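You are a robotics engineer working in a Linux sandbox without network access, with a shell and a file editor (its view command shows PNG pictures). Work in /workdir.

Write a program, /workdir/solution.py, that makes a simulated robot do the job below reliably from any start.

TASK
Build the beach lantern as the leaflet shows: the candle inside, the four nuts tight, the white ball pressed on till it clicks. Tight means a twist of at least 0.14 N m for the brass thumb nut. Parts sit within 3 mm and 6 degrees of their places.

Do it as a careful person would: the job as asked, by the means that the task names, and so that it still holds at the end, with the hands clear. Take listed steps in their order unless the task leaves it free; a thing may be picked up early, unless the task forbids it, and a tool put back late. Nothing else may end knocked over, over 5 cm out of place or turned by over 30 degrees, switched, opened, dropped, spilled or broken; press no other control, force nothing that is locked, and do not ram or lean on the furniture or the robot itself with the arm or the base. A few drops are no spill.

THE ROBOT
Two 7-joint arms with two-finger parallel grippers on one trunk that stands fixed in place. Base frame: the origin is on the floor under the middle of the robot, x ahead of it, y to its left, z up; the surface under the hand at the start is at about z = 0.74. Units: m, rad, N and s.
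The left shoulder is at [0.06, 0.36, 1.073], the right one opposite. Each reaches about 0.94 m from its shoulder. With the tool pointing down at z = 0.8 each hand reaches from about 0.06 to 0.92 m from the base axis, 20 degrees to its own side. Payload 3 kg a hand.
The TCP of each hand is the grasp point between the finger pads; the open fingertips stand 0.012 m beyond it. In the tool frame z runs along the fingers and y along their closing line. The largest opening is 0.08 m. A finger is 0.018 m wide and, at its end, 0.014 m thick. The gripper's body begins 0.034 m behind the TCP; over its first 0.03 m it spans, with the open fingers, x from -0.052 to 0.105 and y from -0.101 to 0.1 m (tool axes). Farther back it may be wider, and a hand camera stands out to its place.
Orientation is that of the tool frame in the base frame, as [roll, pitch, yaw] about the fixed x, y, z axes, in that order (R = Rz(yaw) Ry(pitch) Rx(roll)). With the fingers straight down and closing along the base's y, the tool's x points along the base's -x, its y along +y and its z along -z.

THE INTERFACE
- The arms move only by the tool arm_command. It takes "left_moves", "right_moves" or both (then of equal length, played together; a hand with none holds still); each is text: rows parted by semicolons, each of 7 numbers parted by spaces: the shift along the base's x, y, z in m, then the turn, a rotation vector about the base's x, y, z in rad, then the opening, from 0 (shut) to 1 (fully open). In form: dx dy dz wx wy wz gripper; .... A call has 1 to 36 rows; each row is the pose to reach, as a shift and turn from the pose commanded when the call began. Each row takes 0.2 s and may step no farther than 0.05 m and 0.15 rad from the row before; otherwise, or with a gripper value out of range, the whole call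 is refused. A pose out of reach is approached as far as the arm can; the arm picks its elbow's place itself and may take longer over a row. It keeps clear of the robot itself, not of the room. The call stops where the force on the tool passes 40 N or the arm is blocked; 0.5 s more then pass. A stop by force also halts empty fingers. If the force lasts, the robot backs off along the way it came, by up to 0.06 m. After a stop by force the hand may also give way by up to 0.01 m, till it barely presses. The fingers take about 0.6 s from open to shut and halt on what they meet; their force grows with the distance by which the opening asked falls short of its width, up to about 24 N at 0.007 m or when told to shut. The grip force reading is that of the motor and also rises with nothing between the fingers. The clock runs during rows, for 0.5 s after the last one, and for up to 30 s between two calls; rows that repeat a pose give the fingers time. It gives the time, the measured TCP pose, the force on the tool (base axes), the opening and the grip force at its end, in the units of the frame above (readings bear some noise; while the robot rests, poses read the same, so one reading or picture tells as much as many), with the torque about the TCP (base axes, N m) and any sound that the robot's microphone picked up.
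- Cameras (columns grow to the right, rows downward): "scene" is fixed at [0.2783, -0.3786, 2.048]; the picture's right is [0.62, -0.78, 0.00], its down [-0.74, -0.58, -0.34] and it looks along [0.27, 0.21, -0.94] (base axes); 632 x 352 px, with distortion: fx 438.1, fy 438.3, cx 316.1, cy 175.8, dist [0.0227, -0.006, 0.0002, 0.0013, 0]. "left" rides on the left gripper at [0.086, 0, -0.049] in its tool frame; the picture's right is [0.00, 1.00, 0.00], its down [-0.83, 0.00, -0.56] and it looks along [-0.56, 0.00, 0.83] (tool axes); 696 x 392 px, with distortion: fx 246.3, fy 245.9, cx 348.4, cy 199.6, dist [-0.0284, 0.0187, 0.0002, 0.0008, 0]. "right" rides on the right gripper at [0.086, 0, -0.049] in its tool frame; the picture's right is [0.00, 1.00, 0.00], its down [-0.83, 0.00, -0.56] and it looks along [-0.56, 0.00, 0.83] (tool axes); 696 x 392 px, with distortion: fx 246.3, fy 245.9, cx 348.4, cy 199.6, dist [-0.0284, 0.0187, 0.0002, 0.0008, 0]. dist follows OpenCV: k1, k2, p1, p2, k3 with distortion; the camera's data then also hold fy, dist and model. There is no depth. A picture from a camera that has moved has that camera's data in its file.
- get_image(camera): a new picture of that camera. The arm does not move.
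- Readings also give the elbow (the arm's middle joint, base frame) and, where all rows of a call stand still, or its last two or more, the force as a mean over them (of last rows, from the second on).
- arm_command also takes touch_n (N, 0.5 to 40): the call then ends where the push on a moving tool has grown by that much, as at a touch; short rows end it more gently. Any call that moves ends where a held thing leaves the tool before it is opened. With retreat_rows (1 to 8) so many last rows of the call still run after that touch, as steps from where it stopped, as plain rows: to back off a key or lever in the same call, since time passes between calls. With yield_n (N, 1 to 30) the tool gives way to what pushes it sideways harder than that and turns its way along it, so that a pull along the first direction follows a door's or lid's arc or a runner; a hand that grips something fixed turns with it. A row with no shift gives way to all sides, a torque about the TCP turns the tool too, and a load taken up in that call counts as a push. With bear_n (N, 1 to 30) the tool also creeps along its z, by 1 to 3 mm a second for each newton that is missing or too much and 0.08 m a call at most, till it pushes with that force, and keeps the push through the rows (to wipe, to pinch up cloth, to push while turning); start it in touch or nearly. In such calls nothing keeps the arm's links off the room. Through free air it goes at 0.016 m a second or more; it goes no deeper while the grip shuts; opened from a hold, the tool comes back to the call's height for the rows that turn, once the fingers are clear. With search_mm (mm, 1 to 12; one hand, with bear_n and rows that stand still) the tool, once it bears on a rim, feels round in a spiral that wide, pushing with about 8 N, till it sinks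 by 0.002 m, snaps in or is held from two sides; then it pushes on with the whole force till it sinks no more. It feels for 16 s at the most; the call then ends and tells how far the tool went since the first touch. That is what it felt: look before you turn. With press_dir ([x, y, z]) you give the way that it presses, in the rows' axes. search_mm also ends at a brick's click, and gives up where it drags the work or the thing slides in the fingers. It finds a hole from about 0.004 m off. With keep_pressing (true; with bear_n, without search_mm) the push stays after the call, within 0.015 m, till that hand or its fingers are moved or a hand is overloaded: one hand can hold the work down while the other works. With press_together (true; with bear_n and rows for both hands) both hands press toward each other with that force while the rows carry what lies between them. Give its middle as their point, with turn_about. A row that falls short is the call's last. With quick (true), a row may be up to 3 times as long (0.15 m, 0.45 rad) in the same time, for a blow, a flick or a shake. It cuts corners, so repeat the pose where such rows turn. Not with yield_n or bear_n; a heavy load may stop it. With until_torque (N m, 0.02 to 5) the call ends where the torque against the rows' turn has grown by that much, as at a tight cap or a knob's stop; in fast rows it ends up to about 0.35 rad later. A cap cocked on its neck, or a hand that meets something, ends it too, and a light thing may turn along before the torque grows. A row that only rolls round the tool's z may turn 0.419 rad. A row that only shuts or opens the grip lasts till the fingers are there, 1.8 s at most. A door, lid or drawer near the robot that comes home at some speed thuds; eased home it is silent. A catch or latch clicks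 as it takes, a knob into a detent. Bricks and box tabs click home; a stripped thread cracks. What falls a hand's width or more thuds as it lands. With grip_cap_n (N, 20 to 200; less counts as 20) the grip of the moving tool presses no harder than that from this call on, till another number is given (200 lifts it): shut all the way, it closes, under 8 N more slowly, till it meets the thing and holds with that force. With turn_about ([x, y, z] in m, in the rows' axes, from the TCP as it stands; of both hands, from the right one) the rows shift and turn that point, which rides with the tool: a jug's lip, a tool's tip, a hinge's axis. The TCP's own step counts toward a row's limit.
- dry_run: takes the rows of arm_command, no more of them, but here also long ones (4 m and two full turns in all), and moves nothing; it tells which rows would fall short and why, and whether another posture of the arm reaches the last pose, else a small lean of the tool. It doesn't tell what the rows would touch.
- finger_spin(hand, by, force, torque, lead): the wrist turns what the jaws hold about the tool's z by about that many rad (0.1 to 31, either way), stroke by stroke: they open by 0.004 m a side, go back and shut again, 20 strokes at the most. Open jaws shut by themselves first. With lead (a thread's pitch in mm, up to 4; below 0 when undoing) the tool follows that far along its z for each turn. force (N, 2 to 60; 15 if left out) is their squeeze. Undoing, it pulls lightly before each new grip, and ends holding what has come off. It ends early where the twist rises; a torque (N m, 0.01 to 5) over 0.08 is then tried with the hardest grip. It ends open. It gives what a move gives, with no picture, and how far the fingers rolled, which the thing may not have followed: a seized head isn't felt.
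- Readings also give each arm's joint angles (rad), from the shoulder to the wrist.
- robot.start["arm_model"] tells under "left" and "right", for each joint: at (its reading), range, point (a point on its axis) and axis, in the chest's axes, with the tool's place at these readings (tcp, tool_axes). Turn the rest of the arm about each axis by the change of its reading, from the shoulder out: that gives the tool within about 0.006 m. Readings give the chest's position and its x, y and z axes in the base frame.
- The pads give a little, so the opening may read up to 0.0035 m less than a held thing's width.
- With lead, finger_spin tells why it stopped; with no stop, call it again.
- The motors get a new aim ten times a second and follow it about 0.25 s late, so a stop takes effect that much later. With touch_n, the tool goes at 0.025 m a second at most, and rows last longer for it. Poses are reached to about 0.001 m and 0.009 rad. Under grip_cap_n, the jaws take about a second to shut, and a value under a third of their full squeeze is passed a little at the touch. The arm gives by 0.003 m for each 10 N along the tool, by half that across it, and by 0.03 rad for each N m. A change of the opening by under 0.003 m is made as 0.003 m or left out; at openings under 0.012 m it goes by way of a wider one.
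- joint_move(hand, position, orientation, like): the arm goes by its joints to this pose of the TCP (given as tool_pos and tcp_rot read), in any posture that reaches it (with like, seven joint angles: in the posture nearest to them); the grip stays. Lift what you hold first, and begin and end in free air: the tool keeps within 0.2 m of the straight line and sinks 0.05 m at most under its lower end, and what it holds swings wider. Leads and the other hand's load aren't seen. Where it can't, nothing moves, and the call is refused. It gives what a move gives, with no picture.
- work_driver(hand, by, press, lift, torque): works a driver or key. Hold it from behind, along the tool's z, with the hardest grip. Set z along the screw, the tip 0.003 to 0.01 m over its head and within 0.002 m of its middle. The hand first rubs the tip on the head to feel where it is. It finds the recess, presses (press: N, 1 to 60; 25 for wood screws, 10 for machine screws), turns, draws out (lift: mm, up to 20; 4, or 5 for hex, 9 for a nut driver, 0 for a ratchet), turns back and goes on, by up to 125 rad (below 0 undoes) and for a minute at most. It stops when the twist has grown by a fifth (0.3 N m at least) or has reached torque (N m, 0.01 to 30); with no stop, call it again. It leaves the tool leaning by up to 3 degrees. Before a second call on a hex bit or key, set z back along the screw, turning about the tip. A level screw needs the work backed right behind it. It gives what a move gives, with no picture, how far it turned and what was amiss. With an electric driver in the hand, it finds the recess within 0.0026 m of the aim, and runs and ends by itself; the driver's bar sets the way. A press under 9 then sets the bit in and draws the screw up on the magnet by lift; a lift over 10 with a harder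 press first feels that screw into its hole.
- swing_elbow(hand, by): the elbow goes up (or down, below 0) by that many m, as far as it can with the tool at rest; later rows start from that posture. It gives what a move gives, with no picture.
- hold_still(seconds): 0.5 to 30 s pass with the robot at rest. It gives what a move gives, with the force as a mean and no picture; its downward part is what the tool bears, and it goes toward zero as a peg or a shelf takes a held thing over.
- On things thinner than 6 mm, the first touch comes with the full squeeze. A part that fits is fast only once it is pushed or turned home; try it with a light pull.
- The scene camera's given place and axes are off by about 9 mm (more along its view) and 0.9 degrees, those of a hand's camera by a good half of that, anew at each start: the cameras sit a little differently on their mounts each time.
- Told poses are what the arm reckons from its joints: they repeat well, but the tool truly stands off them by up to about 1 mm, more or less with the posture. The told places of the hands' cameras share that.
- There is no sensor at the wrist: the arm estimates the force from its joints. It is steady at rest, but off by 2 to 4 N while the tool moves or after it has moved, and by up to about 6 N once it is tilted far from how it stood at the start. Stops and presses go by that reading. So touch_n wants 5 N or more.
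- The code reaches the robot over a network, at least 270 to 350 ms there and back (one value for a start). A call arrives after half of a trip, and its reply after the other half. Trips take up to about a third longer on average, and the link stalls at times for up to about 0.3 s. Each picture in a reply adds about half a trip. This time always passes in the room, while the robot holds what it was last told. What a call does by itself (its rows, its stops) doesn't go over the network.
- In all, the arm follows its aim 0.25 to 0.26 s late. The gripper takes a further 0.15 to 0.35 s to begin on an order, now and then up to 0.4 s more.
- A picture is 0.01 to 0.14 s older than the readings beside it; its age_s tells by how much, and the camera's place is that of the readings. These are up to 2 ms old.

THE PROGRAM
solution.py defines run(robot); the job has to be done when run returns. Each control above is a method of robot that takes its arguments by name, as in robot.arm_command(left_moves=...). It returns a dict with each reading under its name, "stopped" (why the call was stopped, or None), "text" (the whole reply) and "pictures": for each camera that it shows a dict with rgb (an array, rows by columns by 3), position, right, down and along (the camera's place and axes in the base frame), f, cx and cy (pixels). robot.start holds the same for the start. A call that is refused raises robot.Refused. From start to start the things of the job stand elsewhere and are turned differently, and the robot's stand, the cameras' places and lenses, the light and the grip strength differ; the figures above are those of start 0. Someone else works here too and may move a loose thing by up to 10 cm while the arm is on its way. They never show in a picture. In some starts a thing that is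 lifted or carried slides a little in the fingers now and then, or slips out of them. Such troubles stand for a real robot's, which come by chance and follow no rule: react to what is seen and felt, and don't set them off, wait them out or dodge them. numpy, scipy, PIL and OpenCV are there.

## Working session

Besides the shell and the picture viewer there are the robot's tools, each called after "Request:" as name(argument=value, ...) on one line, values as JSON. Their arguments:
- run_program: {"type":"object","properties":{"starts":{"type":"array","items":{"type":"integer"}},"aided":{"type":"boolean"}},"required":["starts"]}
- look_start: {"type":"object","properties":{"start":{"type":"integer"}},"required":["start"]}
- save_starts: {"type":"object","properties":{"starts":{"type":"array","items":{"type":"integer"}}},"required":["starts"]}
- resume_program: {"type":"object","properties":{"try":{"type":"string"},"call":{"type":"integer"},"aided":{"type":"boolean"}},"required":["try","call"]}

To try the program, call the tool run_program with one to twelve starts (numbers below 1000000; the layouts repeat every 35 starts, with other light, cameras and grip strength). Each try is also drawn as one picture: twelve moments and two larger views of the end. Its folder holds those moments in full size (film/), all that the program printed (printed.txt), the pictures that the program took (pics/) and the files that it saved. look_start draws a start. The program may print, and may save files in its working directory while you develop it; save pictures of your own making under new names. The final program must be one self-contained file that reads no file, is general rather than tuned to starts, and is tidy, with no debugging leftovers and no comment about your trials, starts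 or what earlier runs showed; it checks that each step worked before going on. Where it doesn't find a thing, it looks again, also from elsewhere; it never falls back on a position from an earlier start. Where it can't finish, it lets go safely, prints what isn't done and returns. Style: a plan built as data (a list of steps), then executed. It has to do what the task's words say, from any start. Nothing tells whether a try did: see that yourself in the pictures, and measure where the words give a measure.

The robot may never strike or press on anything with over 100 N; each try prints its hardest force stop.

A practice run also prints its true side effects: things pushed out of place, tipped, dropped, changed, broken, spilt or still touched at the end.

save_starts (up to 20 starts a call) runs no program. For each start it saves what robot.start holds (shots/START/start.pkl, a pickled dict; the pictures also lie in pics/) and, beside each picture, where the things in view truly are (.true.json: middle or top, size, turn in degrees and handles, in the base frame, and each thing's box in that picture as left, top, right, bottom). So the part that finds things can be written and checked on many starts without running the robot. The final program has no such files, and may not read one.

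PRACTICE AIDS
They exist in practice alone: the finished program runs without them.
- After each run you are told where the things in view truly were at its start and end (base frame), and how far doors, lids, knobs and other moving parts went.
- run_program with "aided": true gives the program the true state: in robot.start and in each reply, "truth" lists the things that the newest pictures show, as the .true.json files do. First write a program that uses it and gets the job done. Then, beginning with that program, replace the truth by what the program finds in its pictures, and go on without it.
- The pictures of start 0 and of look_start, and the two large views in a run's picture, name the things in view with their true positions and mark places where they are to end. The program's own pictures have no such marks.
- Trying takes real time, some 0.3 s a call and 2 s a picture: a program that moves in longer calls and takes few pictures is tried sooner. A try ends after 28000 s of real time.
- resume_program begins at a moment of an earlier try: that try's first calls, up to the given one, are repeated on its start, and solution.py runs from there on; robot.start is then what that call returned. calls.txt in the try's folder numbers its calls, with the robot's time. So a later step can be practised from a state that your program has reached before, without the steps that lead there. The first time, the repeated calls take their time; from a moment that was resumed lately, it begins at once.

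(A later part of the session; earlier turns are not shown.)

```bash
cd /workdir; ls; wc -l src/*.py; cat src/60_steps.py
```

```text
dev
exp
pics
runs
shots
solution.py
src
start0
tools
view
   20 src/00_head.py
   75 src/10_geometry.py
  118 src/20_shapes.py
  218 src/25_parts.py
  198 src/30_vision.py
  291 src/35_search.py
  201 src/40_arm.py
  150 src/50_scene.py
  201 src/55_planning.py
  435 src/60_steps.py
   61 src/90_run.py
 1968 total


# ---------------------------------------------------------------------------------------------
# The steps
# ---------------------------------------------------------------------------------------------

LOOKOUTS = {"left": ((0.38, 0.05), (0.68, 0.05), (0.68, 0.2), (0.68, 0.35), (0.38, 0.3)),
            "right": ((0.38, -0.17), (0.68, -0.17), (0.72, -0.38), (0.38, -0.38))}
VARIATIONS = ((0, 0, 0), (0.03, 0.04, 0.25), (-0.03, 0.02, -0.25))                      # ahead, inward, yaw
CIRCUIT = ((0, 0, 0), (-1.4, 0, 0), (0, 0.3, 0.06), (1.4, 0, 0), (0, -0.4, 0.03))       # yaw, tilt, set back
NUDGES = ((0, 0), (0, 0), (0.001, 0), (-0.001, 0), (0, 0.0008), (0, -0.0008))           # along the tool's x and y
HOVER = 0.06
THREAD_START = 0.0025           # a nut that is the right way up stops at least so far above the frame
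FREE_THREAD = 36                # how far a nut turns on its rod before it nears the frame
SNUG = 0.15                     # the twist at which running a nut down ends
TIGHT = (0.2, 0.18, 0.2, 0.17, SNUG)    # the twists asked for in turn, as the pads may slip at the hardest
PRESSES = (26, 34, 39)


@dataclass(eq=False)
class Seat:
    """Where a part belongs."""

    kind: Kind
    place: np.ndarray           # in the base's frame
    entry: float                # height of its underside where it first meets the lantern
    guides: tuple               # the kind of part that it has to meet, and how many of the nearest
    proud: float = 0.0018       # how far above its place a light push may leave it
    straight: bool = False      # whether the fingers have to point straight down
    sight: float = 0.028        # how far above the entry it lets the camera see the guides
    aside: float = 0.0          # how far along the tool's x it is held out of the way for that
    sure: float = 0.42          # the share of its edges that have to show to prove it there
    part: Part = None           # the part that fills it

    @property
    def grips(self):
        return [grip for grip in self.kind.grips if not self.straight or grip[2, 2] < -0.999]

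    @property
    def depth(self):
        return self.entry - self.place[2, 3]


class Builder:
    """The robot at work on the lantern."""

    def __init__(self, robot):
        self.arms = [Arm(robot, "left"), Arm(robot, "right")]
        self.scene = Scene()
        self.overviews = 0
        self.offered = None     # the seat over which a part was last held

    # Getting about

    def nearer_arm(self, place):
        return min(self.arms, key=lambda arm: apart(pose(arm.shoulder), place))

    def steer(self, arm, goal, floor=None):
        """Goes over all parts to the goal; the arm is untwisted before its elbow goes out toward a wall."""
        def way(end):
            return clear_way(self.scene, arm, end, floor or self.scene.top() + 0.02) if self.scene.fixtures else [end]

        was_out, goes_out = (arm.side * arm.elbow_y(end) > 0.33 for end in (arm.tool, goal))
        if goes_out and (not was_out or abs(arm.twist_for(goal)) > 0.35) and not arm.held:
            arm.go(*way(arm.gate))
            arm.untwist(goal)
        arm.go(*way(goal))

    def park(self, but=None):
        for arm in self.arms:
            if arm is not but and apart(arm.tool, arm.home) > 0.01:
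                self.steer(arm, arm.home)

    def travel(self, arm, goal, floor=None):
        self.park(but=arm)
        self.steer(arm, goal, floor)

    def rise(self, arm):
        """Goes straight up, gently at first, till the hand and its load are above all parts."""
        hang = arm.held.kind.shape.height + 0.012 if arm.held else 0.015
        lift = self.scene.top() + 0.02 + hang - arm.tool[2, 3]
        if lift > 0.002:
            gentle = arm.line(arm.tool, shifted(arm.tool, min(lift, 0.03) * UP), 0.01)
            arm.go(shifted(arm.tool, lift * UP), step=0.03, first=gentle)

    # Looking

    def tour(self, arm, stances):
        """Takes a picture from each of the stances, which are above everything."""
        if not arm.held:
            arm.opening = FULL_OPENING
        views = []
        for tool in stances:
            self.travel(arm, tool)
            views.append(arm.look())
        return views

    def overview(self):
        """Pictures of the whole table, from other places than the last time."""
        ahead, inward, yaw = VARIATIONS[self.overviews % len(VARIATIONS)]
        self.overviews += 1
        return [view for arm in self.arms for view in self.tour(
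            arm, [stance((x + ahead, y - arm.side * inward, 1.05), yaw) for x, y in LOOKOUTS[arm.name]])]

    def circuit(self, arm, place, height, steps=CIRCUIT):
        """Pictures of one place from several sides."""
        centre = arm.vantage(place, height)
        azimuth = arm.azimuth(pose(centre))
        return self.tour(arm, [stance(centre - back * heading(azimuth), azimuth + yaw, tilt) for yaw, tilt, back in steps])

    def survey(self):
        """Calibrates the hand cameras on the blue plates, and finds the fixtures and the parts."""
        views = self.overview()
        for arm in self.arms:
            arm.wood = unit(np.median([view.wood for view in views if view.arm is arm], axis=0))
        plates = [(kind, likeliest(views, kind, ((0.3, 1.0), (-0.6, 0.36)))) for kind in (BASE, FRAME)]
        for arm in reversed(self.arms):
            views += self.circuit(arm, plates[0][1], 0.93)
        if calibrate(views, plates).share < 0.7:
            raise Trouble("the pictures don't agree with each other")
        self.scene.furnish(views)
        self.scene.identify(views)
        self.scene.add_racks()

    def get_clear(self):
        """Lifts both hands off whatever they were at, as far as they will go."""
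        for arm in self.arms:
            if arm.held and not arm.holds():
                self.let_go(arm)
            with contextlib.suppress(Trouble):
                self.rise(arm)

    def look_again(self):
        """Gets the hands clear and finds everything anew."""
        self.get_clear()
        if self.scene.fixtures:
            self.scene.identify(self.overview(), self.in_hand())

    def in_hand(self):
        return [arm.held for arm in self.arms if arm.held]

    def loose(self, kind):
        parts = self.scene.of_kind(kind)
        if not parts:
            raise Trouble(f"no {kind.name} is to be seen")
        return parts

    def confirm(self, views, part):
        """Corrects a loose part's place from close by."""
        bodies = self.scene.bodies(without=part)
        place, fit = refine(views, part.kind, part.place, (0.004, 0.004, *part.play), (8, 5, 3, 2, 1.5), bodies)
        if fit.shares[-1] < (0.4 if len(views) == 1 else 0.3):
            raise Trouble(f"the {part.kind.name} is not where it was")
        if not part.stands and clearance(part.kind, place) < 0.004:
            place = resting(part.kind, place, views[-1].camera[:3, 3] - place[:3, 3])
        part.place = place

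    def check_hold(self, arm):
        """Measures how the part sits in the fingers; gives the picture."""
        if not arm.holds():
            raise Trouble(f"the {arm.held.kind.name} is not in the fingers")
        view = arm.look()
        arm.held.place = view.held.place = refine_held(view, arm.held.kind, arm.held.place)
        return view

    def sight_seat(self, view, seat):
        """Corrects the lantern's place from a picture, and gives the seat's by its guides."""
        scene = self.scene
        scene.find_lantern([view], [np.eye(4)], [scene.origin @ upright(0, 0, 0, yaw) @ inverse(scene.origin)
                                                 for yaw in (-0.14, -0.07, 0.07, 0.14)])
        place = scene.origin @ seat.place
        kind, count = (seat.kind, 1) if seat.part else seat.guides
        guides = sorted((part for part in scene.lantern if part.kind is kind), key=lambda part: apart(part.place, place))
        change, _ = refine_together([view], guides[:count], place, (0.001, 0.001, 0.01 if count > 1 else FIXED),
                                    (3, 2, 1.5), scene.lantern)
        return change @ place

    # Handling loose parts

    def pick(self, transfer):
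        arm, part = transfer.arm, transfer.part
        arm.opening = part.kind.opening
        self.travel(arm, shifted(part.settled @ transfer.grip, HOVER * UP))
        views = []
        for height in (0.02, 0):
            views.append(arm.look())
            self.confirm(views, part)
            tool = part.settled @ transfer.grip
            if arm.feel(shifted(tool, height * UP)):
                self.scene.failed.append(tool)
                raise Trouble(f"the hand met something on its way to the {part.kind.name}")
        arm.set_fingers(0)
        self.scene.loose.remove(part)
        arm.held, arm.source = Part(part.kind, inverse(transfer.grip)), tool
        if not arm.holds():
            self.scene.failed.append(tool)
            raise Trouble(f"the fingers missed the {part.kind.name}")

    def let_go(self, arm):
        arm.set_fingers(arm.held.kind.opening)
        arm.held = None

    def set_down(self, arm, tool):
        """Lowers the held part at about the tool pose till it is borne, and leaves it there."""
        self.travel(arm, shifted(tool, 0.035 * UP), TABLE + 0.035)
        arm.feel(shifted(tool, -0.004 * UP), step=0.002)
        part = Part(arm.held.kind, resting(arm.held.kind, tool @ arm.held.place))
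        self.scene.loose.append(part)
        self.let_go(arm)
        self.rise(arm)
        return part

    def put_back(self):
        for arm in self.arms:
            if arm.held:
                self.set_down(arm, arm.source)

    def move(self, part, spots):
        """Stands a part in one of the spots on the table."""
        goals = [way for spot in spots for way in ways_round(part.kind, spot)]
        transfer = best_transfer(self.scene, self.arms, [part], part.kind.grips, goals)
        if not part.kind.turns and (transfer is None or transfer.cost > 4):
            transfer = best_transfer(self.scene, self.arms, [part], cramped_grips(part.kind), goals)
        if transfer is None:
            raise Trouble(f"the {part.kind.name} can't be reached")
        self.pick(transfer)
        part = self.set_down(transfer.arm, transfer.goal @ transfer.grip)
        self.confirm([transfer.arm.look()], part)
        return part

    def inspect(self, part):
        """Finds a toppled part anew from close by; what it leant on may be gone."""
        x, y, _ = part.middle
        views = self.circuit(self.nearer_arm(part.place), pose(part.middle), self.scene.top() + 0.05)
        places = find(views, part.kind, 2, ((x - 0.09, x + 0.09), (y - 0.09, y + 0.09)), self.scene.screens(without=part))
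        places = [place for place in places if np.linalg.norm(Part(part.kind, place).middle - part.middle) < 0.03]
        if not places:
            raise Trouble(f"the {part.kind.name} is not where it was")
        part.place = as_before(part.kind, places[0], [part])

    def stand_up(self, part):
        self.inspect(part)
        if not part.stands:
            transfer = best_righting(self.scene, self.arms, part)
            if transfer is None:
                raise Trouble(f"the toppled {part.kind.name} can't be reached")
            arm, leave = transfer.arm, transfer.goal @ transfer.grip
            part.place = transfer.part.place
            self.pick(replace(transfer, part=part))
            self.rise(arm)
            along = upright(*leave[:2, 3], arm.tool[2, 3], arm.azimuth(leave) - arm.azimuth(arm.tool))
            self.travel(arm, along @ pose(rotation=untilted(arm.tool)[:3, :3]))
            self.set_down(arm, leave)
            self.look_again()

    def fetch(self, seat):
        """Picks up a part for the seat, unless a hand has one; gives the arm and the part's way round."""
        scene = self.scene
        for _ in range(6):
            place = scene.origin @ seat.place
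            goals = ways_round(seat.kind, place)
            for arm in self.arms:
                if arm.held:
                    judge = Judge(scene, arm.held)
                    cost, k = min((judge.rate(arm, goal @ inverse(arm.held.place)), k) for k, goal in enumerate(goals))
                    if cost < np.inf and (not seat.straight or arm.held.place[2, 2] < -0.998):
                        return arm, inverse(place) @ goals[k]
                    self.put_back()
                    self.look_again()
            parts = self.loose(seat.kind)
            transfer = best_transfer(scene, self.arms, [part for part in parts if part.stands], seat.grips, goals)
            if transfer:
                self.pick(transfer)
                self.rise(transfer.arm)
                return transfer.arm, inverse(place) @ transfer.goal
            if parts[0].stands:
                self.move(parts[0], free_spots(scene, parts[0]))
            else:
                self.stand_up(parts[0])
        raise Trouble(f"no grip on the {seat.kind.name} suits its place")

    # Working on the lantern

    def line_up(self, arm, seat, way, nudge):
        """Brings the held part to just above its entry; gives the tool pose that would seat it."""
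        place = self.scene.origin @ seat.place
        seated = place @ way @ inverse(arm.held.place) @ pose((seat.aside, 0, 0))
        self.travel(arm, shifted(seated, (self.scene.top() + seat.sight + 0.002 - place[2, 3]) * UP))
        self.offered = seat
        for height, aside in ((seat.sight, seat.aside), (0.006, 0)):
            place = self.sight_seat(self.check_hold(arm), seat)
            seated = arm.aim(place @ way) @ pose((nudge[0] + aside, nudge[1], 0))
            if arm.feel(shifted(seated, (seat.depth + height) * UP)):
                raise Trouble(f"the {seat.kind.name} met something above its place")
        arm.look()
        return arm.aim(place @ way) @ pose((*nudge, 0))

    def offer(self, seat):
        """Lowers a part into the seat as far as a light push takes it; gives the arm that holds it."""
        arm, way = self.fetch(seat)
        for attempt, nudge in enumerate(NUDGES):
            seated = self.line_up(arm, seat, way, nudge)
            if not arm.feel(shifted(seated, (seat.depth - 0.006) * UP), step=0.0015):
                arm.feel(shifted(seated, -0.006 * UP), step=0.003, force=10)
            # A long part that keeps stopping just short has slid in the fingers.
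            if arm.look().tool[2, 3] - seated[2, 3] < seat.proud + 0.005 * (attempt > 1 and seat.depth > 0.05):
                return arm
            arm.go(shifted(arm.tool, (seated[2, 3] + seat.depth + 0.02 - arm.tool[2, 3]) * UP), step=0.008)
        if not seat.kind.turns:
            self.rise(arm)
            self.put_back()
        raise Trouble(f"the {seat.kind.name} won't go in")

    def accept(self, views, seat):
        """Counts the seat's part to the lantern, if the views show it there."""
        if self.scene.shows_filled(views, seat):
            seat.part = Part(seat.kind, self.scene.origin @ seat.place)
            self.scene.lantern.append(seat.part)

    def is_filled(self, seat):
        """Whether the seat has its part; looks, if the part has gone missing over it."""
        if not seat.part and self.offered is seat and self.scene.missing(seat.kind, self.in_hand()):
            place = self.scene.origin @ seat.place
            self.accept(self.circuit(self.nearer_arm(place), place, self.scene.top() + 0.07, CIRCUIT[::2]), seat)
        return seat.part is not None

    def leave(self, arm, seat):
        """Takes the open hand off a part, and checks that the part has stayed in its seat."""
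        arm.go(shifted(arm.tool, 0.012 * UP), step=0.006)
        views = [arm.look()]
        self.rise(arm)
        self.accept(views + [arm.look()], seat)
        if not seat.part:
            raise Trouble(f"the {seat.kind.name} does not show in its place")

    def hover(self, seat, height, opening):
        """Brings the handier hand straight down to a height over the origin of a seat's part."""
        judge = Judge(self.scene, seat.part)
        cost, arm, tool = min(((judge.rate(arm, tool), arm, tool) for arm in self.arms for tool in
                               (stance(seat.part.place[:3, 3] + height * UP, yaw) for yaw in np.arange(24) * np.pi / 12)),
                              key=lambda option: option[0])
        if cost == np.inf:
            raise Trouble(f"the {seat.kind.name} can't be reached")
        arm.opening = FULL_OPENING / 2
        self.travel(arm, shifted(tool, 0.04 * UP))
        for above in (0.02, 0):
            place = self.sight_seat(arm.look(), seat)
            arm.opening = arm.opening if above else opening
            if arm.feel(pose(place[:3, 3] + (height + above) * UP, tool[:3, :3])):
                raise Trouble(f"the hand met something on its way to the {seat.kind.name}")
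        return arm

    def turn_nut(self, arm, seat, angle, torque):
        """Spins a nut as Arm.spin does, and follows the lantern, which the hand may drag along."""
        nut = (self.scene.origin @ seat.place)[:3, 3]
        result = arm.spin(angle, torque, nut[2] + NUT_GRIP)
        view = arm.look()
        before = self.scene.origin
        guesses = [upright(*view.tool[:2, 3], 0, yaw) @ pose((*-nut[:2], 0)) for yaw in np.arange(0.16, -1.2, -0.08)]
        self.scene.find_lantern([view], guesses[1:4], guesses[:1] + guesses[4:])
        if abs(yaw_of(self.scene.origin @ inverse(before))) > 0.5:
            raise Trouble("the lantern turns with the nut")
        return result

    # The steps of the plan

    def place_base(self):
        """Brings the base to where both hands reach all of it."""
        scene = self.scene
        if self.in_hand():
            self.put_back()
            self.look_again()
        base = self.loose(BASE)[0]
        for site, in_the_way in building_sites(scene, base)[:1]:
            for part in in_the_way:
                self.move(part, free_spots(scene, part, site))
            if apart(site, base.place) > 0.001:
                base = self.move(base, [site])
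            return scene.begin_lantern(base)
        raise Trouble("there is no room to build in")

    def insert(self, seat):
        if not self.is_filled(seat):
            arm = self.offer(seat)
            self.let_go(arm)
            self.leave(arm, seat)

    def screw_on(self, seat):
        """Runs a nut down its rod till it is snug on the frame."""
        if self.is_filled(seat):
            return
        arm = self.offer(seat)
        if (inverse(self.scene.origin) @ arm.tool @ arm.held.place)[2, 3] < seat.place[2, 3] + THREAD_START:
            self.rise(arm)
            arm.held.place = overturned(NUT, arm.held.place)
            self.put_back()
            raise Trouble("the nut slides past its thread, so it is upside down")
        arm.held = None
        remaining = FREE_THREAD
        for _ in range(12):
            went, tight = self.turn_nut(arm, seat, np.clip(remaining, 2.4, 18), SNUG)
            remaining -= went
            if tight:
                break
        self.leave(arm, seat)

    def tighten(self, seat):
        """Takes a fresh grip on a nut and turns it by short strokes till it stands a hard twist."""
        arm = self.hover(seat, NUT_GRIP, NUT.opening)
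        for torque in TIGHT * 4:
            angle, enough = (0.4, 0.35) if torque > SNUG else (2, 0.5)
            went, tight = self.turn_nut(arm, seat, angle, torque)
            if tight and went < enough:
                return self.rise(arm)
        raise Trouble("the nut does not grow tight")

    def press_home(self, seat):
        """Presses on the ball with the shut fingertips till it clicks."""
        def clicked():
            return any("snap" in arm.heard for arm in self.arms)

        if not clicked():
            arm = self.hover(seat, seat.kind.shape.height + 0.024, 0)
            for force in PRESSES:
                if not clicked():
                    arm.feel(shifted(arm.tool, -0.03 * UP), step=0.0015, force=force)
            self.rise(arm)
        if not clicked():
            raise Trouble("no click was heard")

    def withdraw(self):
        """Puts back whatever a hand holds, and takes the hands away."""
        self.get_clear()
        self.put_back()
        self.park()
```

```bash
cd /workdir; cat src/55_planning.py src/90_run.py
```

```text
# ---------------------------------------------------------------------------------------------
# Choosing grips, places and ways
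# ---------------------------------------------------------------------------------------------

HAND_BODY, WRIST_BODY = Clutter(fixed_together(HAND)), Clutter(fixed_together(WRIST))


def headroom(body, frame):
    return carry(frame, body.points)[:, 2].min() - TABLE


class Judge:
    """Rates tool poses for taking or leaving one part: lower is better, infinite won't do."""

    def __init__(self, scene, part):
        self.clutter = Clutter(scene.bodies(without=part))
        self.fingers = Clutter(fixed_together(finger_solids(part.kind.opening)))
        self.wall = scene.bounds[1][0]
        self.known = {}

    def rate(self, arm, tool):
        key = (arm, (tool.round(4) + 0.0).tobytes())
            elbow_room = arm.elbow_y(tool) - self.wall
            self.known[key] = arm.strain(tool) + (30 * max(0, 0.17 - elbow_room) if elbow_room > 0.125 else np.inf)
            if self.known[key] < np.inf:
                self.known[key] += self.crowding(arm, tool)

    def crowding(self, arm, tool):
        cost = 0.0
        for body, frame, weight, ample in ((HAND_BODY, tool, 20, 0.02), (WRIST_BODY, arm.posture(tool).wrist, 80, 0.03)):
            room = min(self.clutter.room(body, frame), headroom(body, frame))
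            if room < 0.004:
                return np.inf
            cost += weight * max(0, ample - room)
        finger_room = self.clutter.room(self.fingers, shifted(tool, 0.003 * UP), 0.012)
        return np.inf if finger_room < 0.002 else cost + 40 * (0.012 - finger_room)


@dataclass
class Transfer:
    """Which arm takes which part by which grip, and the pose in which it leaves it."""

    cost: float
    arm: Arm
    part: Part
    grip: np.ndarray
    goal: np.ndarray


def leverage(kind, grip):
    """How far from the part's middle a grip holds it; a shift aside counts extra."""
    return np.linalg.norm(grip[:3, 3] - kind.shape.height / 2 * UP) + 0.25 * np.linalg.norm(grip[:2, 3])


def best_transfer(scene, arms, parts, grips, goals):
    """The easiest way to bring one of the parts, by one of the grips, into one of the poses, or None."""
    best = Transfer(np.inf, None, None, None, None)
    for part in parts:
        judge = Judge(scene, part)
        least = min(leverage(part.kind, grip) for grip in grips)
        takes = [(arm.strain(part.settled @ grip), arm, grip) for arm in arms for grip in grips]
        for strain, arm, grip in sorted(takes, key=lambda take: take[0]):
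            if strain >= best.cost:
                break
            tool = part.settled @ grip
            cost = judge.rate(arm, tool) + 40 * (leverage(part.kind, grip) - least) + scene.misgiving(tool)
            for goal in goals if cost < best.cost else []:
                total = cost + judge.rate(arm, goal @ grip) + 0.1 * abs(arm.wrist_turn(goal @ grip) - arm.wrist_turn(tool))
                if total < best.cost:
                    best = Transfer(total, arm, part, grip, goal)
    return best if best.arm else None


def toppled_grips(part):
    """Ways to take a toppled part by its waist: a cost, the part, the tool's tilt and pose,
    and the sense in which the tool has to tilt to raise the part's top."""
    kind = part.kind
    ends = [part.place] + [overturned(kind, part.place)] * (kind is POST)
    askews = (0,) if kind is POST else np.arange(12) * np.pi / 6 if lean_of(part.place) > 2.8 else (0, 0.25, -0.25)
    for place, askew, sense, tilt in itertools.product(ends, askews, (1, -1), TILTS):
        waist = carry(place, kind.waist * UP)
        take = stance(waist, np.arctan2(*place[1::-1, 2]) + askew + (sense < 0) * np.pi, tilt)
        take = take @ pose(min(0, (waist[2] - TABLE - lowest_grip(tilt)) / np.cos(tilt)) * UP)
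        if Clutter(part.bodies()).room(HAND_BODY, take) > 0.004:
            yield 3 * abs(askew) * np.sin(lean_of(place)), Part(kind, place), tilt, take, sense


def best_righting(scene, arms, part):
    """The best way to tip a toppled part so far that it drops onto its foot, or None.

    Failing that, it is laid on its side somewhere else. The elbow strays as the hand swings,
    so that is done well away from the wall.
    """
    kind, judge = part.kind, Judge(scene, part)
    body = Clutter(fixed_together(kind.shape.solids))
    spots = free_spots(scene, part, inward=0.4)
    takes = [(cost + judge.rate(arm, take) + scene.misgiving(take), arm, held, tilt, take, sense)
             for cost, held, tilt, take, sense in toppled_grips(part) for arm in arms]
    leans = [(7 * lean, lean) for lean in np.arange(0, kind.steady + 0.01, 0.1)]
    leans += [(20 + 4 * abs(lean - QUARTER), lean) for lean in (QUARTER, 1.75, 1.9)]
    best = Transfer(np.inf, None, None, None, None)
    for cost, arm, held, tilt, take, sense in sorted(takes, key=lambda option: option[0]):
        grip = inverse(held.place) @ take
        for penalty, lean in leans if cost < best.cost else ():
            swung = tilt + sense * (lean_of(held.place) - lean)
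            leave = resting(kind, stance((0, 0, 0), 0, swung) @ inverse(grip)) @ grip
            drop = max(0, lowest_grip(swung) + TABLE - leave[2, 3], 0.006 - headroom(HAND_BODY, leave))
            least = cost + penalty + 150 * drop + 2.5 * np.linalg.norm(leave[:2, 2])
            for spot, yaw in itertools.product(spots, np.arange(12) * np.pi / 6) if drop < 0.012 else ():
                if least < best.cost:
                    tool = upright(*spot[:2, 3], drop, yaw) @ leave
                    total = (cost + penalty + 150 * drop + judge.rate(arm, tool)
                             + 40 * max(0, 0.27 - arm.elbow_y(tool) + judge.wall))
                    if total < best.cost and judge.clutter.room(body, tool @ inverse(grip)) > 0.02:
                        best = Transfer(total, arm, held, grip, tool @ inverse(grip))
    return best if best.arm else None


def free_spots(scene, part, site=None, inward=0.16):
    """A few places on the table, not far off and so far from the wall, with room all round for a small part."""
    (front, _), (right, left) = scene.bounds
    points = grid(TABLE, (max(front + 0.08, 0.38), 0.74), (right + inward, left - 0.1), 0.02).reshape(-1, 3)
    points = points[np.hypot(points[:, 0] - 0.06, np.abs(points[:, 1]) - 0.36) > 0.4]
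    reach = np.linalg.norm(part.kind.shape.wire[:, :2], axis=1).max()
    bodies = scene.bodies(without=part) + ([] if site is None else Part(BASE, site).bodies())
    others = np.vstack([carry(place, solid.wire) for solid, place in bodies])
    tall = others[:, 2] > TABLE + 0.04
    room, hand_room = (cKDTree(some[:, :2]).query(points[:, :2])[0] for some in (others, others[tall]))
    cost = (np.linalg.norm(points - part.place[:3, 3], axis=1)
            + 8 * np.maximum(0, 0.05 + reach - room) + 4 * np.maximum(0, 0.12 - hand_room))
    spots = []
    for k in np.argsort(cost):
        spot = pose(points[k])
        if len(spots) < 6 and room[k] > max(reach + 0.025, 0.065) and all(apart(spot, other) > 0.05 for other in spots):
            spots.append(spot)
    return spots


def building_sites(scene, base):
    """Poses for the base, best first, each with the small parts that are in the way there."""
    small = [part for part in scene.loose if part.kind.turns == 0]
    heavy = Clutter(scene.fixtures + [body for part in scene.loose if part not in [base, *small] for body in part.bodies()])
    plate = BASE.shape.solids[0]
    footprint = Clutter(fixed_together([plate]))
    radii = np.array([part.kind.shape.wire[:, 0].max() for part in small])
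    centres = np.array([part.place[:3, 3] for part in small]) + 0.01 * UP
    front = scene.bounds[0][0]
    here = level(base.place)
    places = [here] + [upright(*point, yaw) for point in grid(TABLE, (0.44, 0.64), (-0.1, 0.06), 0.01).reshape(-1, 3)
                       for yaw in yaw_of(here) + np.arange(-3, 3) * QUARTER / 6]
    sites = []
    for place in places:
        rods = carry(place, square(0.047, 0))
        reach = np.hypot(rods[:, 0] - 0.06, np.abs(rods[:, 1]) + 0.36).max()
        if reach < 0.75 and np.abs(rods[:, 1]).max() < 0.15 and rods[:, 0].min() > front + 0.05:
            room = heavy.room(footprint, place, 0.06)
            gaps = plate.distance(carry(inverse(place), centres)) - radii
            if room > (0.012 if place is not here else -np.inf):
                cost = (10 * max(0, reach - 0.7) + 20 * (0.06 - room) + 0.3 * (place is not here)
                        + 3 * np.linalg.norm(place[:2, 3] - (0.52, -0.02))
                        + np.interp(gaps, (0.03, 0.06), (0.7, 0)).sum())
                sites.append((cost, place, [part for part, gap in zip(small, gaps) if gap < 0.03]))
    return [site[1:] for site in sorted(sites, key=lambda site: site[0])]


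def clear_way(scene, arm, goal, floor):
    """Waypoints up, across and down to the goal, with all that the hand holds above the floor."""
    held = arm.held.bodies() if arm.held else []
    hand = Clutter(fixed_together(HAND + finger_solids(arm.opening)) + held)
    clutter = Clutter(scene.bodies())

    def room(tool):
        return min(clutter.room(hand, tool), clutter.room(WRIST_BODY, arm.posture(tool).wrist))

    def drawn_back(tool, back):
        back = np.clip(apart(tool, pose(arm.shoulder)) - 0.42, 0, back)
        return shifted(untilted(tool), -back * heading(arm.azimuth(tool)))

    def ways(first, last):
        """The straight one, and those with the hand upright, and drawn back, while it turns."""
        yield [first, last]
        for back in (0, 0.08, 0.16):
            yield [first, drawn_back(first, back), drawn_back(last, back), last]

    ends = arm.tool, goal
    hang = max(end[2, 3] - carry(end, hand.points)[:, 2].min() for end in ends)
    lowest = max(floor + hang, min(end[2, 3] for end in ends))
    for margin in (0.02, 0.008, 0.003):
        for height in np.arange(lowest, 1.12, 0.02):
            tops = [shifted(end, max(0, height - end[2, 3]) * UP) for end in ends]
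            needed = min(margin, *(0.8 * room(top) for top in tops))
            reach = max(0.715, *(arm.posture(top).reach + 0.005 for top in tops))
            for way in ways(*tops) if needed > min(margin, 0.009) - 1e-6 else ():
                poses = [p for a, b in zip(way, way[1:]) for p in arm.line(a, b, 0.02)]
                if all(p.calm and 0.25 < p.reach < reach for p in map(arm.posture, poses)) and all(room(p) >= needed for p in poses):
                    return way + [goal]
    raise Trouble(f"there is no clear way for the {arm.name} hand")


# ---------------------------------------------------------------------------------------------
# The plan, in the leaflet's order
# ---------------------------------------------------------------------------------------------

TRIES = 6


def plan():
    """The steps, each with what it does in words, its action and the action's arguments."""
    cup = Seat(CUP, pose(0.017 * UP), BASE_TOP, (BASE, 1))
    candle = Seat(CANDLE, pose(0.0185 * UP), 0.035, (CUP, 1))
    posts = [Seat(POST, upright(*rod, 0.016, (k + 2) * QUARTER), ROD_TOP, (ROD, 1), sure=0.6)
             for k, rod in enumerate(RODS)]
    panes = [Seat(PANE, upright(0, 0, BASE_TOP, k * QUARTER) @ pose((0, 0.047, 0)), 0.12, (POST, 2), sure=0.58)
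             for k in range(4)]
    frame = Seat(FRAME, pose(0.12 * UP), ROD_TOP, (ROD, 4), sight=0.04, aside=-0.026)
    nuts = [Seat(NUT, pose((*RODS[k], 0.13)), ROD_TOP, (ROD, 1), proud=0.0066, straight=True, sight=0.018)
            for k in (0, 2, 1, 3)]
    hood = Seat(HOOD, pose(0.123 * UP), 0.13, (FRAME, 1))
    ball = Seat(BALL, pose(0.1686 * UP), 0.179, (HOOD, 1), proud=0.005, straight=True)
    return [
        ("look over the table", Builder.survey),
        ("bring the base within reach", Builder.place_base),
        ("set the cup into the base", Builder.insert, cup),
        ("stand the candle in the cup", Builder.insert, candle),
        *[(f"slide post {k} over its rod", Builder.insert, post) for k, post in enumerate(posts, 1)],
        *[(f"slide pane {k} into its grooves", Builder.insert, pane) for k, pane in enumerate(panes, 1)],
        ("lay the top frame on", Builder.insert, frame),
        *[(f"screw nut {k} on", Builder.screw_on, nut) for k, nut in enumerate(nuts, 1)],
        *[(f"tighten nut {k}", Builder.tighten, nut) for k, nut in enumerate(nuts, 1)],
        ("set the hood into the frame", Builder.insert, hood),
        ("set the ball on the hood's pin", Builder.insert, ball),
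        ("press the ball till it clicks", Builder.press_home, ball),
        ("take the hands away", Builder.withdraw),
    ]


def carry_out(robot, builder, name, action, *arguments):
    """Does a step, looking anew before each further try; tells whether it got done."""
    for attempt in range(TRIES):
        try:
            if attempt:
                builder.look_again()
            action(builder, *arguments)
            return True
        except (Trouble, robot.Refused) as trouble:
            print(f"Could not {name}: {trouble}.")
    return False


def run(robot):
    builder = Builder(robot)
    steps = plan()
    for k, step in enumerate(steps):
        if not carry_out(robot, builder, *step):
            carry_out(robot, builder, *steps[-1])
            print("Not done: " + "; ".join(name for name, *_ in steps[k:-1] or steps[-1:]) + ".")
            return
    print("The lantern is built.")
```

```bash
cd /workdir; cat src/50_scene.py src/40_arm.py
```

```text
# ---------------------------------------------------------------------------------------------
# What stands where, and how much room that leaves
# ---------------------------------------------------------------------------------------------

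class Clutter:
    """Bodies, each a solid with its pose, made ready for clearance checks."""

    def __init__(self, bodies):
        self.bodies = [(solid, inverse(place)) for solid, place in bodies]
        wires = [carry(place, solid.wire) for solid, place in bodies]
        self.boxes = np.array([(wire.min(axis=0), wire.max(axis=0)) for wire in wires])
        self.points = np.vstack(wires)

    def room(self, other, frame, most=0.03):
        """The gap between these bodies and the others, which are placed at the frame."""
        return min(self.gap_to(carry(frame, other.points), most),
                   other.gap_to(carry(inverse(frame), self.points), most))

    def gap_to(self, points, most):
        points = points[((points > self.boxes.min(axis=(0, 1)) - most) & (points < self.boxes.max(axis=(0, 1)) + most)).all(axis=1)]
        if len(points):
            near = ((self.boxes[:, 0] - most < points.max(axis=0)) & (self.boxes[:, 1] + most > points.min(axis=0))).all(axis=1)
            for k in np.flatnonzero(near):
                solid, into = self.bodies[k]
                most = min(most, solid.distance(carry(into, points)).min())
        return most


def fixed_together(solids):
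    return [(solid, np.eye(4)) for solid in solids]


def as_before(kind, place, earlier):
    """A nut's ends look alike, so it is taken to point the way that it did when it was last there."""
    for part in earlier if kind is NUT else ():
        if part.kind is NUT and apart(part.place, place) < 0.04 and part.place[:3, 2] @ place[:3, 2] < -0.5:
            return overturned(NUT, place)
    return place


class Scene:
    """The lantern so far, base first, and the loose parts and the fixtures, as last seen."""

    def __init__(self):
        self.lantern, self.loose, self.fixtures = [], [], []
        self.bounds = None
        self.failed = []        # tool poses from which a part could not be taken

    def furnish(self, views):
        """Finds the table's edges, the leaflet and the walls."""
        front, right, left = table_bounds(views)
        leaflet = find_leaflet(views)
        back = leaflet[0, 3] + 0.2
        self.bounds = (front, back - 0.01), (right, left)
        self.fixtures = Part(LEAFLET, leaflet).bodies() + fixed_together(
            [box((front, back), (right - 0.1, right - 0.005), (TABLE, 1.3)),
             box((back, back + 0.1), (right, left), (TABLE, 1.3))])
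        strip = find_strip(views, leaflet)
        if strip is not None:
            self.fixtures += Part(STRIP, strip).bodies()

    def add_racks(self):
        """Takes the racks to lie under the rows of posts and panes."""
        for kind, half_width, overhang, height in ((POST, 0.018, 0.03, 0.01), (PANE, 0.057, 0.03, 0.02)):
            row = np.array([part.place[:2, 3] for part in self.of_kind(kind)])
            if len(row) > 1:
                along = np.linalg.svd(row - row.mean(axis=0))[2][0]
                self.fixtures.append((slab(np.ptp(row @ along) / 2 + overhang, half_width, 0, height),
                                      upright(*row.mean(axis=0), TABLE, np.arctan2(along[1], along[0]))))

    def identify(self, views, held=()):
        """Finds the lantern and the loose parts afresh; each hides its place from those after it."""
        if self.lantern:
            self.find_lantern(views, [np.eye(4)], self.lantern_guesses(views))
        earlier, self.loose = self.loose, []
        for kind in (BASE, FRAME, POST, PANE, HOOD, CANDLE, CUP, NUT, BALL):
            missing = self.missing(kind, held)
            for place in find(views, kind, missing, self.bounds, self.screens()) if missing else []:
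                if not self.on_lantern(place):
                    self.loose.append(Part(kind, as_before(kind, place, earlier)))

    def screens(self, without=None):
        """The leaflet and the parts that may hide others."""
        parts = self.lantern + [part for part in self.loose if part is not without and part.kind is not FRAME]
        return self.fixtures[:1] + [body for part in parts for body in part.bodies()]

    def missing(self, kind, held=()):
        return kind.count - sum(part.kind is kind for part in [*self.lantern, *self.loose, *held])

    def on_lantern(self, place):
        return bool(self.lantern) and np.abs((inverse(self.origin) @ place)[:2, 3]).max() < 0.06

    def lantern_guesses(self, views):
        """Moves that would bring the lantern's uppermost blue plate to where such a plate shows."""
        plate = [part for part in self.lantern if part.kind.tint == "blue"][-1]
        for _, place in candidates(views, replace(plate.kind, rest=plate.place[2, 3] - TABLE), self.bounds)[:3]:
            yield from (way @ inverse(level(plate.place)) for way in ways_round(plate.kind, place))

    def find_lantern(self, views, likely, unlikely):
        """Corrects the lantern's place, starting from guesses at how it has been moved."""
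        def attempt(change):
            parts = [Part(part.kind, change @ part.place) for part in self.lantern]
            near = sorted(views, key=lambda view: apart(view.camera, parts[0].place))[:4]
            correction, fit = refine_together(near, [part for part in parts if part.kind is not PANE], parts[0].place,
                                              (0.005, 0.005, 0.06), (8, 5, 3, 2, 1.5), parts)
            return fit.share - 0.02 * abs(yaw_of(change)), correction @ change

        results = [attempt(change) for change in likely]
        if max(share for share, _ in results) < 0.62:
            results += [attempt(change) for change in unlikely]
        share, change = max(results, key=lambda pair: pair[0])
        if share < 0.42:
            raise Trouble("the lantern is not to be seen")
        self.move_lantern(change)

    def shows_filled(self, views, seat):
        """Whether the views show a part in the seat."""
        _, fit = refine(views, seat.kind, self.origin @ seat.place, (0.001, 0.001, 0.001, FIXED, FIXED, FIXED),
                        (3, 2, 1.5), [body for part in self.lantern if part is not seat.part for body in part.bodies()])
        return fit.share > seat.sure

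    def begin_lantern(self, base):
        self.loose.remove(base)
        base.place = upright(*base.place[:2, 3], TABLE, yaw_of(base.place))
        self.lantern = [base] + [Part(ROD, base.place @ upright(*rod, 0)) for rod in RODS]

    def move_lantern(self, change):
        for part in self.lantern:
            part.place = change @ part.place

    @property
    def origin(self):
        """The frame in which the seats are given."""
        return self.lantern[0].place

    def of_kind(self, kind):
        return [part for part in self.loose if part.kind is kind]

    def top(self):
        """The height of the tallest part."""
        return max([TABLE + ROD_TOP] + [part.place[2, 3] + part.kind.shape.height for part in self.lantern])

    def bodies(self, without=None):
        return self.fixtures + [body for part in self.lantern + self.loose if part is not without for body in part.bodies()]

    def misgiving(self, tool):
        """How often a part could not be taken from about this pose."""
        return sum(apart(tool, other) < 0.015 and np.abs(tool - other).max() < 0.4 for other in self.failed)


# ---------------------------------------------------------------------------------------------
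# The arms
# ---------------------------------------------------------------------------------------------

PITCH_MM = 0.8


class Posture:
    """About how an arm stands at a tool pose, with its elbow up."""

    def __init__(self, tool, shoulder, side):
        axis = tool[:3, 2]
        plumb = axis[2] < -0.9995
        flange = forearm = tool[:3, 3] - 0.207 * axis - shoulder
        for _ in range(3):
            outward = unit(flange * (1, 1, 0) if plumb else forearm - axis * (forearm @ axis))
            centre = flange - 0.088 * outward
            reach, azimuth = np.linalg.norm(centre), np.arctan2(centre[1], centre[0])
            pitch = 0.2117 + np.arccos(min(1, (reach ** 2 + 0.0476) / (0.7856 * reach))) - np.arcsin(centre[2] / reach)
            forearm = np.cos(pitch) * heading(azimuth) - np.sin(pitch) * UP
        ahead, aside, _ = outward @ tool[:3, :3]
        hinge = tool[:3, :3] @ (aside, -ahead, 0)
        self.reach, self.centre, self.forearm, self.inward = reach, shoulder + centre, forearm, -side * hinge
        self.bend = np.arctan2(forearm @ outward, forearm @ axis)
        self.roll = np.arccos(np.clip(hinge @ heading(azimuth + QUARTER), -1, 1))
        self.turn = wrapped(np.arctan2(-aside, -ahead) + side * QUARTER / 2)     # from the middle of its range
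        # With a tilted tool and a nearly straight wrist the arm would swing about.
        self.calm = plumb or (self.bend > 0.22 and self.roll < 1.3)
        self.possible = self.calm and 0.25 < reach < 0.714 and abs(self.turn) < 2.65

    @property
    def wrist(self):
        return pose(self.centre, np.c_[np.cross(self.forearm, self.inward), self.inward, -self.forearm])


class Arm:
    """One arm, with what is known of its tool and its camera."""

    def __init__(self, robot, name):
        self.robot, self.name = robot, name
        self.side = 1 if name == "left" else -1
        self.shoulder = np.array([0.06, 0.36 * self.side, 1.073])
        self.home = stance((0.38, 0.38 * self.side, 1.05))
        self.gate = stance((0.55, 0.34 * self.side, 1.05))      # here a twist of the arm hardly moves its elbow
        self.mount_error = np.eye(4)
        self.wood = unit(np.array([1.0, 0.62, 0.27]))
        self.bias = np.eye(4)
        self.opening = FULL_OPENING
        self.held = None
        self.source = None      # the tool pose at which it took what it holds
        self.heard = ""
        self.note(robot.start)
        self.tool = self.reading
        # Small differences from the usual mount are only the readings' noise.
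        offset = (inverse(self.reading @ MOUNT) @ camera_pose(robot.start["pictures"][name]))[:3, 3]
        self.mount = MOUNT @ pose(offset * (np.abs(offset) > 0.0025))

    def note(self, reply):
        self.reply = reply
        self.reading = pose(reply[self.name + "_tool_pos"],
                            Rotation.from_euler("xyz", reply[self.name + "_tcp_rot"]).as_matrix())
        self.gap = reply[self.name + "_finger_gap"]
        self.joints = np.array(reply[self.name + "_joint angles"])
        self.heard += reply.get("heard") or ""

    def look(self):
        """Takes a picture; its camera data also tell best where the tool stands."""
        view = View(self.robot.get_image(camera=self.name)["pictures"][self.name], self)
        self.tool = view.tool
        self.bias = inverse(self.reading) @ view.tool
        return view

    def azimuth(self, tool):
        return np.arctan2(*(tool[:3, 3] - self.shoulder)[1::-1])

    def posture(self, tool):
        return Posture(tool, self.shoulder, self.side)

    def wrist_turn(self, tool):
        return self.posture(tool).turn

    def elbow_y(self, tool):
        """About where the elbow is at a pose; a turn of the wrist takes it along a little."""
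        flange = tool @ pose(-0.207 * UP)
        return (flange[1, 3] - 0.44 * np.sin(self.azimuth(flange))
                - 0.022 * (self.wrist_turn(tool) - self.side * QUARTER / 2))

    def strain(self, tool):
        """How awkward a pose is, and the way up from it; infinite if out of reach or near the other hand."""
        here = self.posture(tool)
        if not here.possible or min(self.side * carry(tool, [(0, 0, 0), (0, 0, -0.207)])[:, 1]) < -0.16:
            return np.inf
        above = self.posture(shifted(tool, (0.99 - tool[2, 3]) * UP))
        if not above.possible:
            return np.inf
        return (15 * max(0, here.reach - 0.65, above.reach - 0.65) + 0.12 * max(0, abs(here.turn) - 0.8) ** 2
                + np.linalg.norm(tool[:2, 2]) * (2.5 + 10 * max(0, 0.45 - here.bend)) + 0.7 * here.roll)

    def vantage(self, place, height):
        """A point at the height, about over a place, that is within easy reach and away from the walls."""
        x, y = min(place[0, 3], 0.74), self.side * np.clip(self.side * place[1, 3], -0.13, 0.4)
        offset = np.array([x, y]) - self.shoulder[:2]
        return np.append(self.shoulder[:2] + unit(offset) * np.clip(np.linalg.norm(offset), 0.46, 0.7), height)

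    def line(self, start, goal, step):
        """Poses from start to goal, no farther apart than step; the wrist keeps to its range."""
        yaws = [self.wrist_turn(p) + self.azimuth(p) - self.side * QUARTER / 2 for p in (start, goal)]
        lean, last_lean = (turn(-yaw * UP) @ p[:3, :3] for yaw, p in zip(yaws, (start, goal)))
        swing, shift = turn_vector(last_lean @ lean.T), goal[:3, 3] - start[:3, 3]
        angle = np.linalg.norm((yaws[1] - yaws[0]) * UP + swing)
        count = max(1, int(np.ceil(max(np.linalg.norm(shift) / step, angle / 0.13))))
        return [pose(start[:3, 3] + k * shift,
                     turn((yaws[0] + k * (yaws[1] - yaws[0])) * UP) @ turn(k * swing) @ lean)
                for k in np.arange(1, count + 1) / count]

    def play(self, poses, **options):
        """Runs one call through the poses and tells whether it was stopped."""
        rows = [(*(p[:3, 3] - self.tool[:3, 3]), *turn_vector(p[:3, :3] @ self.tool[:3, :3].T),
                 self.opening / FULL_OPENING) for p in poses]
        text = "; ".join(" ".join(f"{value:.5f}" for value in row) for row in rows)
        self.note(self.robot.arm_command(**{self.name + "_moves": text}, **options))
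        stopped = bool(self.reply["stopped"])
        self.tool = self.reading @ self.bias if stopped or "bear_n" in options else poses[-1]
        return stopped

    def follow(self, poses, **options):
        """Runs through any number of poses and tells whether it was stopped."""
        while poses:
            turned_by = np.cumsum([np.linalg.norm(turn_vector(b[:3, :3] @ a[:3, :3].T))
                                   for a, b in zip([self.tool] + poses, poses[:36])])
            count = int((turned_by < 3).sum())
            if self.play(poses[:count], **options):
                return True
            poses = poses[count:]
        return False

    def go(self, *goals, step=0.04, first=()):
        """Moves through free air along straight lines, resting at each goal."""
        poses = list(first)
        for goal in goals:
            poses += self.line(poses[-1] if poses else self.tool, goal, step) + [goal]
        if self.follow(poses):
            raise Trouble(f"the {self.name} hand was stopped on its way")
        if np.linalg.norm((self.reading @ self.bias - self.tool)[:3, 3]) > 0.006:
            self.tool = self.reading @ self.bias
            raise Trouble(f"the {self.name} hand fell short")

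    def twist_for(self, goal):
        """By how much the upper arm's two roll joints are set too far against each other for a goal.

        That swings the elbow aside; when the arm reaches far, it should keep a little inward.
        """
        wanted = -self.side * np.clip(2 * (apart(goal, pose(self.shoulder)) - 0.55), 0, 0.3)
        return self.joints[0] - self.joints[2] - wanted

    def untwist(self, goal):
        excess = self.twist_for(goal)
        if abs(excess) > 0.15:
            with contextlib.suppress(self.robot.Refused):
                self.note(self.robot.joint_move(
                    hand=self.name, position=list(self.reply[self.name + "_tool_pos"]),
                    orientation=list(self.reply[self.name + "_tcp_rot"]),
                    like=(self.joints + 0.65 * excess * np.array([-1, 0, 1, 0, 0, 0, 0])).tolist()))
                self.tool = self.reading @ self.bias

    def aim(self, place):
        """The tool pose that brings the held part into a place.

        The wrist can't make very small turns, so then the part's underside alone is aimed.
        """
        tool = place @ inverse(self.held.place)
        if np.linalg.norm(turn_vector(tool[:3, :3] @ self.tool[:3, :3].T)) < 0.012:
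            return pose(place[:3, 3] - self.tool[:3, :3] @ self.held.place[:3, 3], self.tool[:3, :3])
        return tool

    def holds(self):
        """Whether the fingers still have what they took."""
        return self.held is not None and 0.4 * self.held.kind.width < self.gap < self.held.kind.width + 0.005

    def feel(self, goal, step=0.004, force=6):
        """Moves gently to the goal and tells whether it touched something on the way."""
        return self.follow(self.line(self.tool, goal, step) + [goal], touch_n=force)

    def set_fingers(self, opening):
        self.opening = opening
        self.play([self.tool])

    def spin(self, angle, torque, floor):
        """Screws the nut between the fingers down, and rolls the open hand back, no lower than the floor.

        Gives the angle that the fingers went, and whether the twist reached the torque.
        """
        rotation = self.tool[:3, :3]
        self.note(self.robot.finger_spin(hand=self.name, by=float(angle), force=45, torque=torque, lead=PITCH_MM))
        went, tight = abs(self.reply.get("fingers rolled", 0)), "torque asked for" in (self.reply["stopped"] or "")
        self.opening = NUT.opening
        x, y, z = self.look().tool[:3, 3]
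        self.go(pose((x, y, max(z, floor)), rotation))
        return went, tight
```

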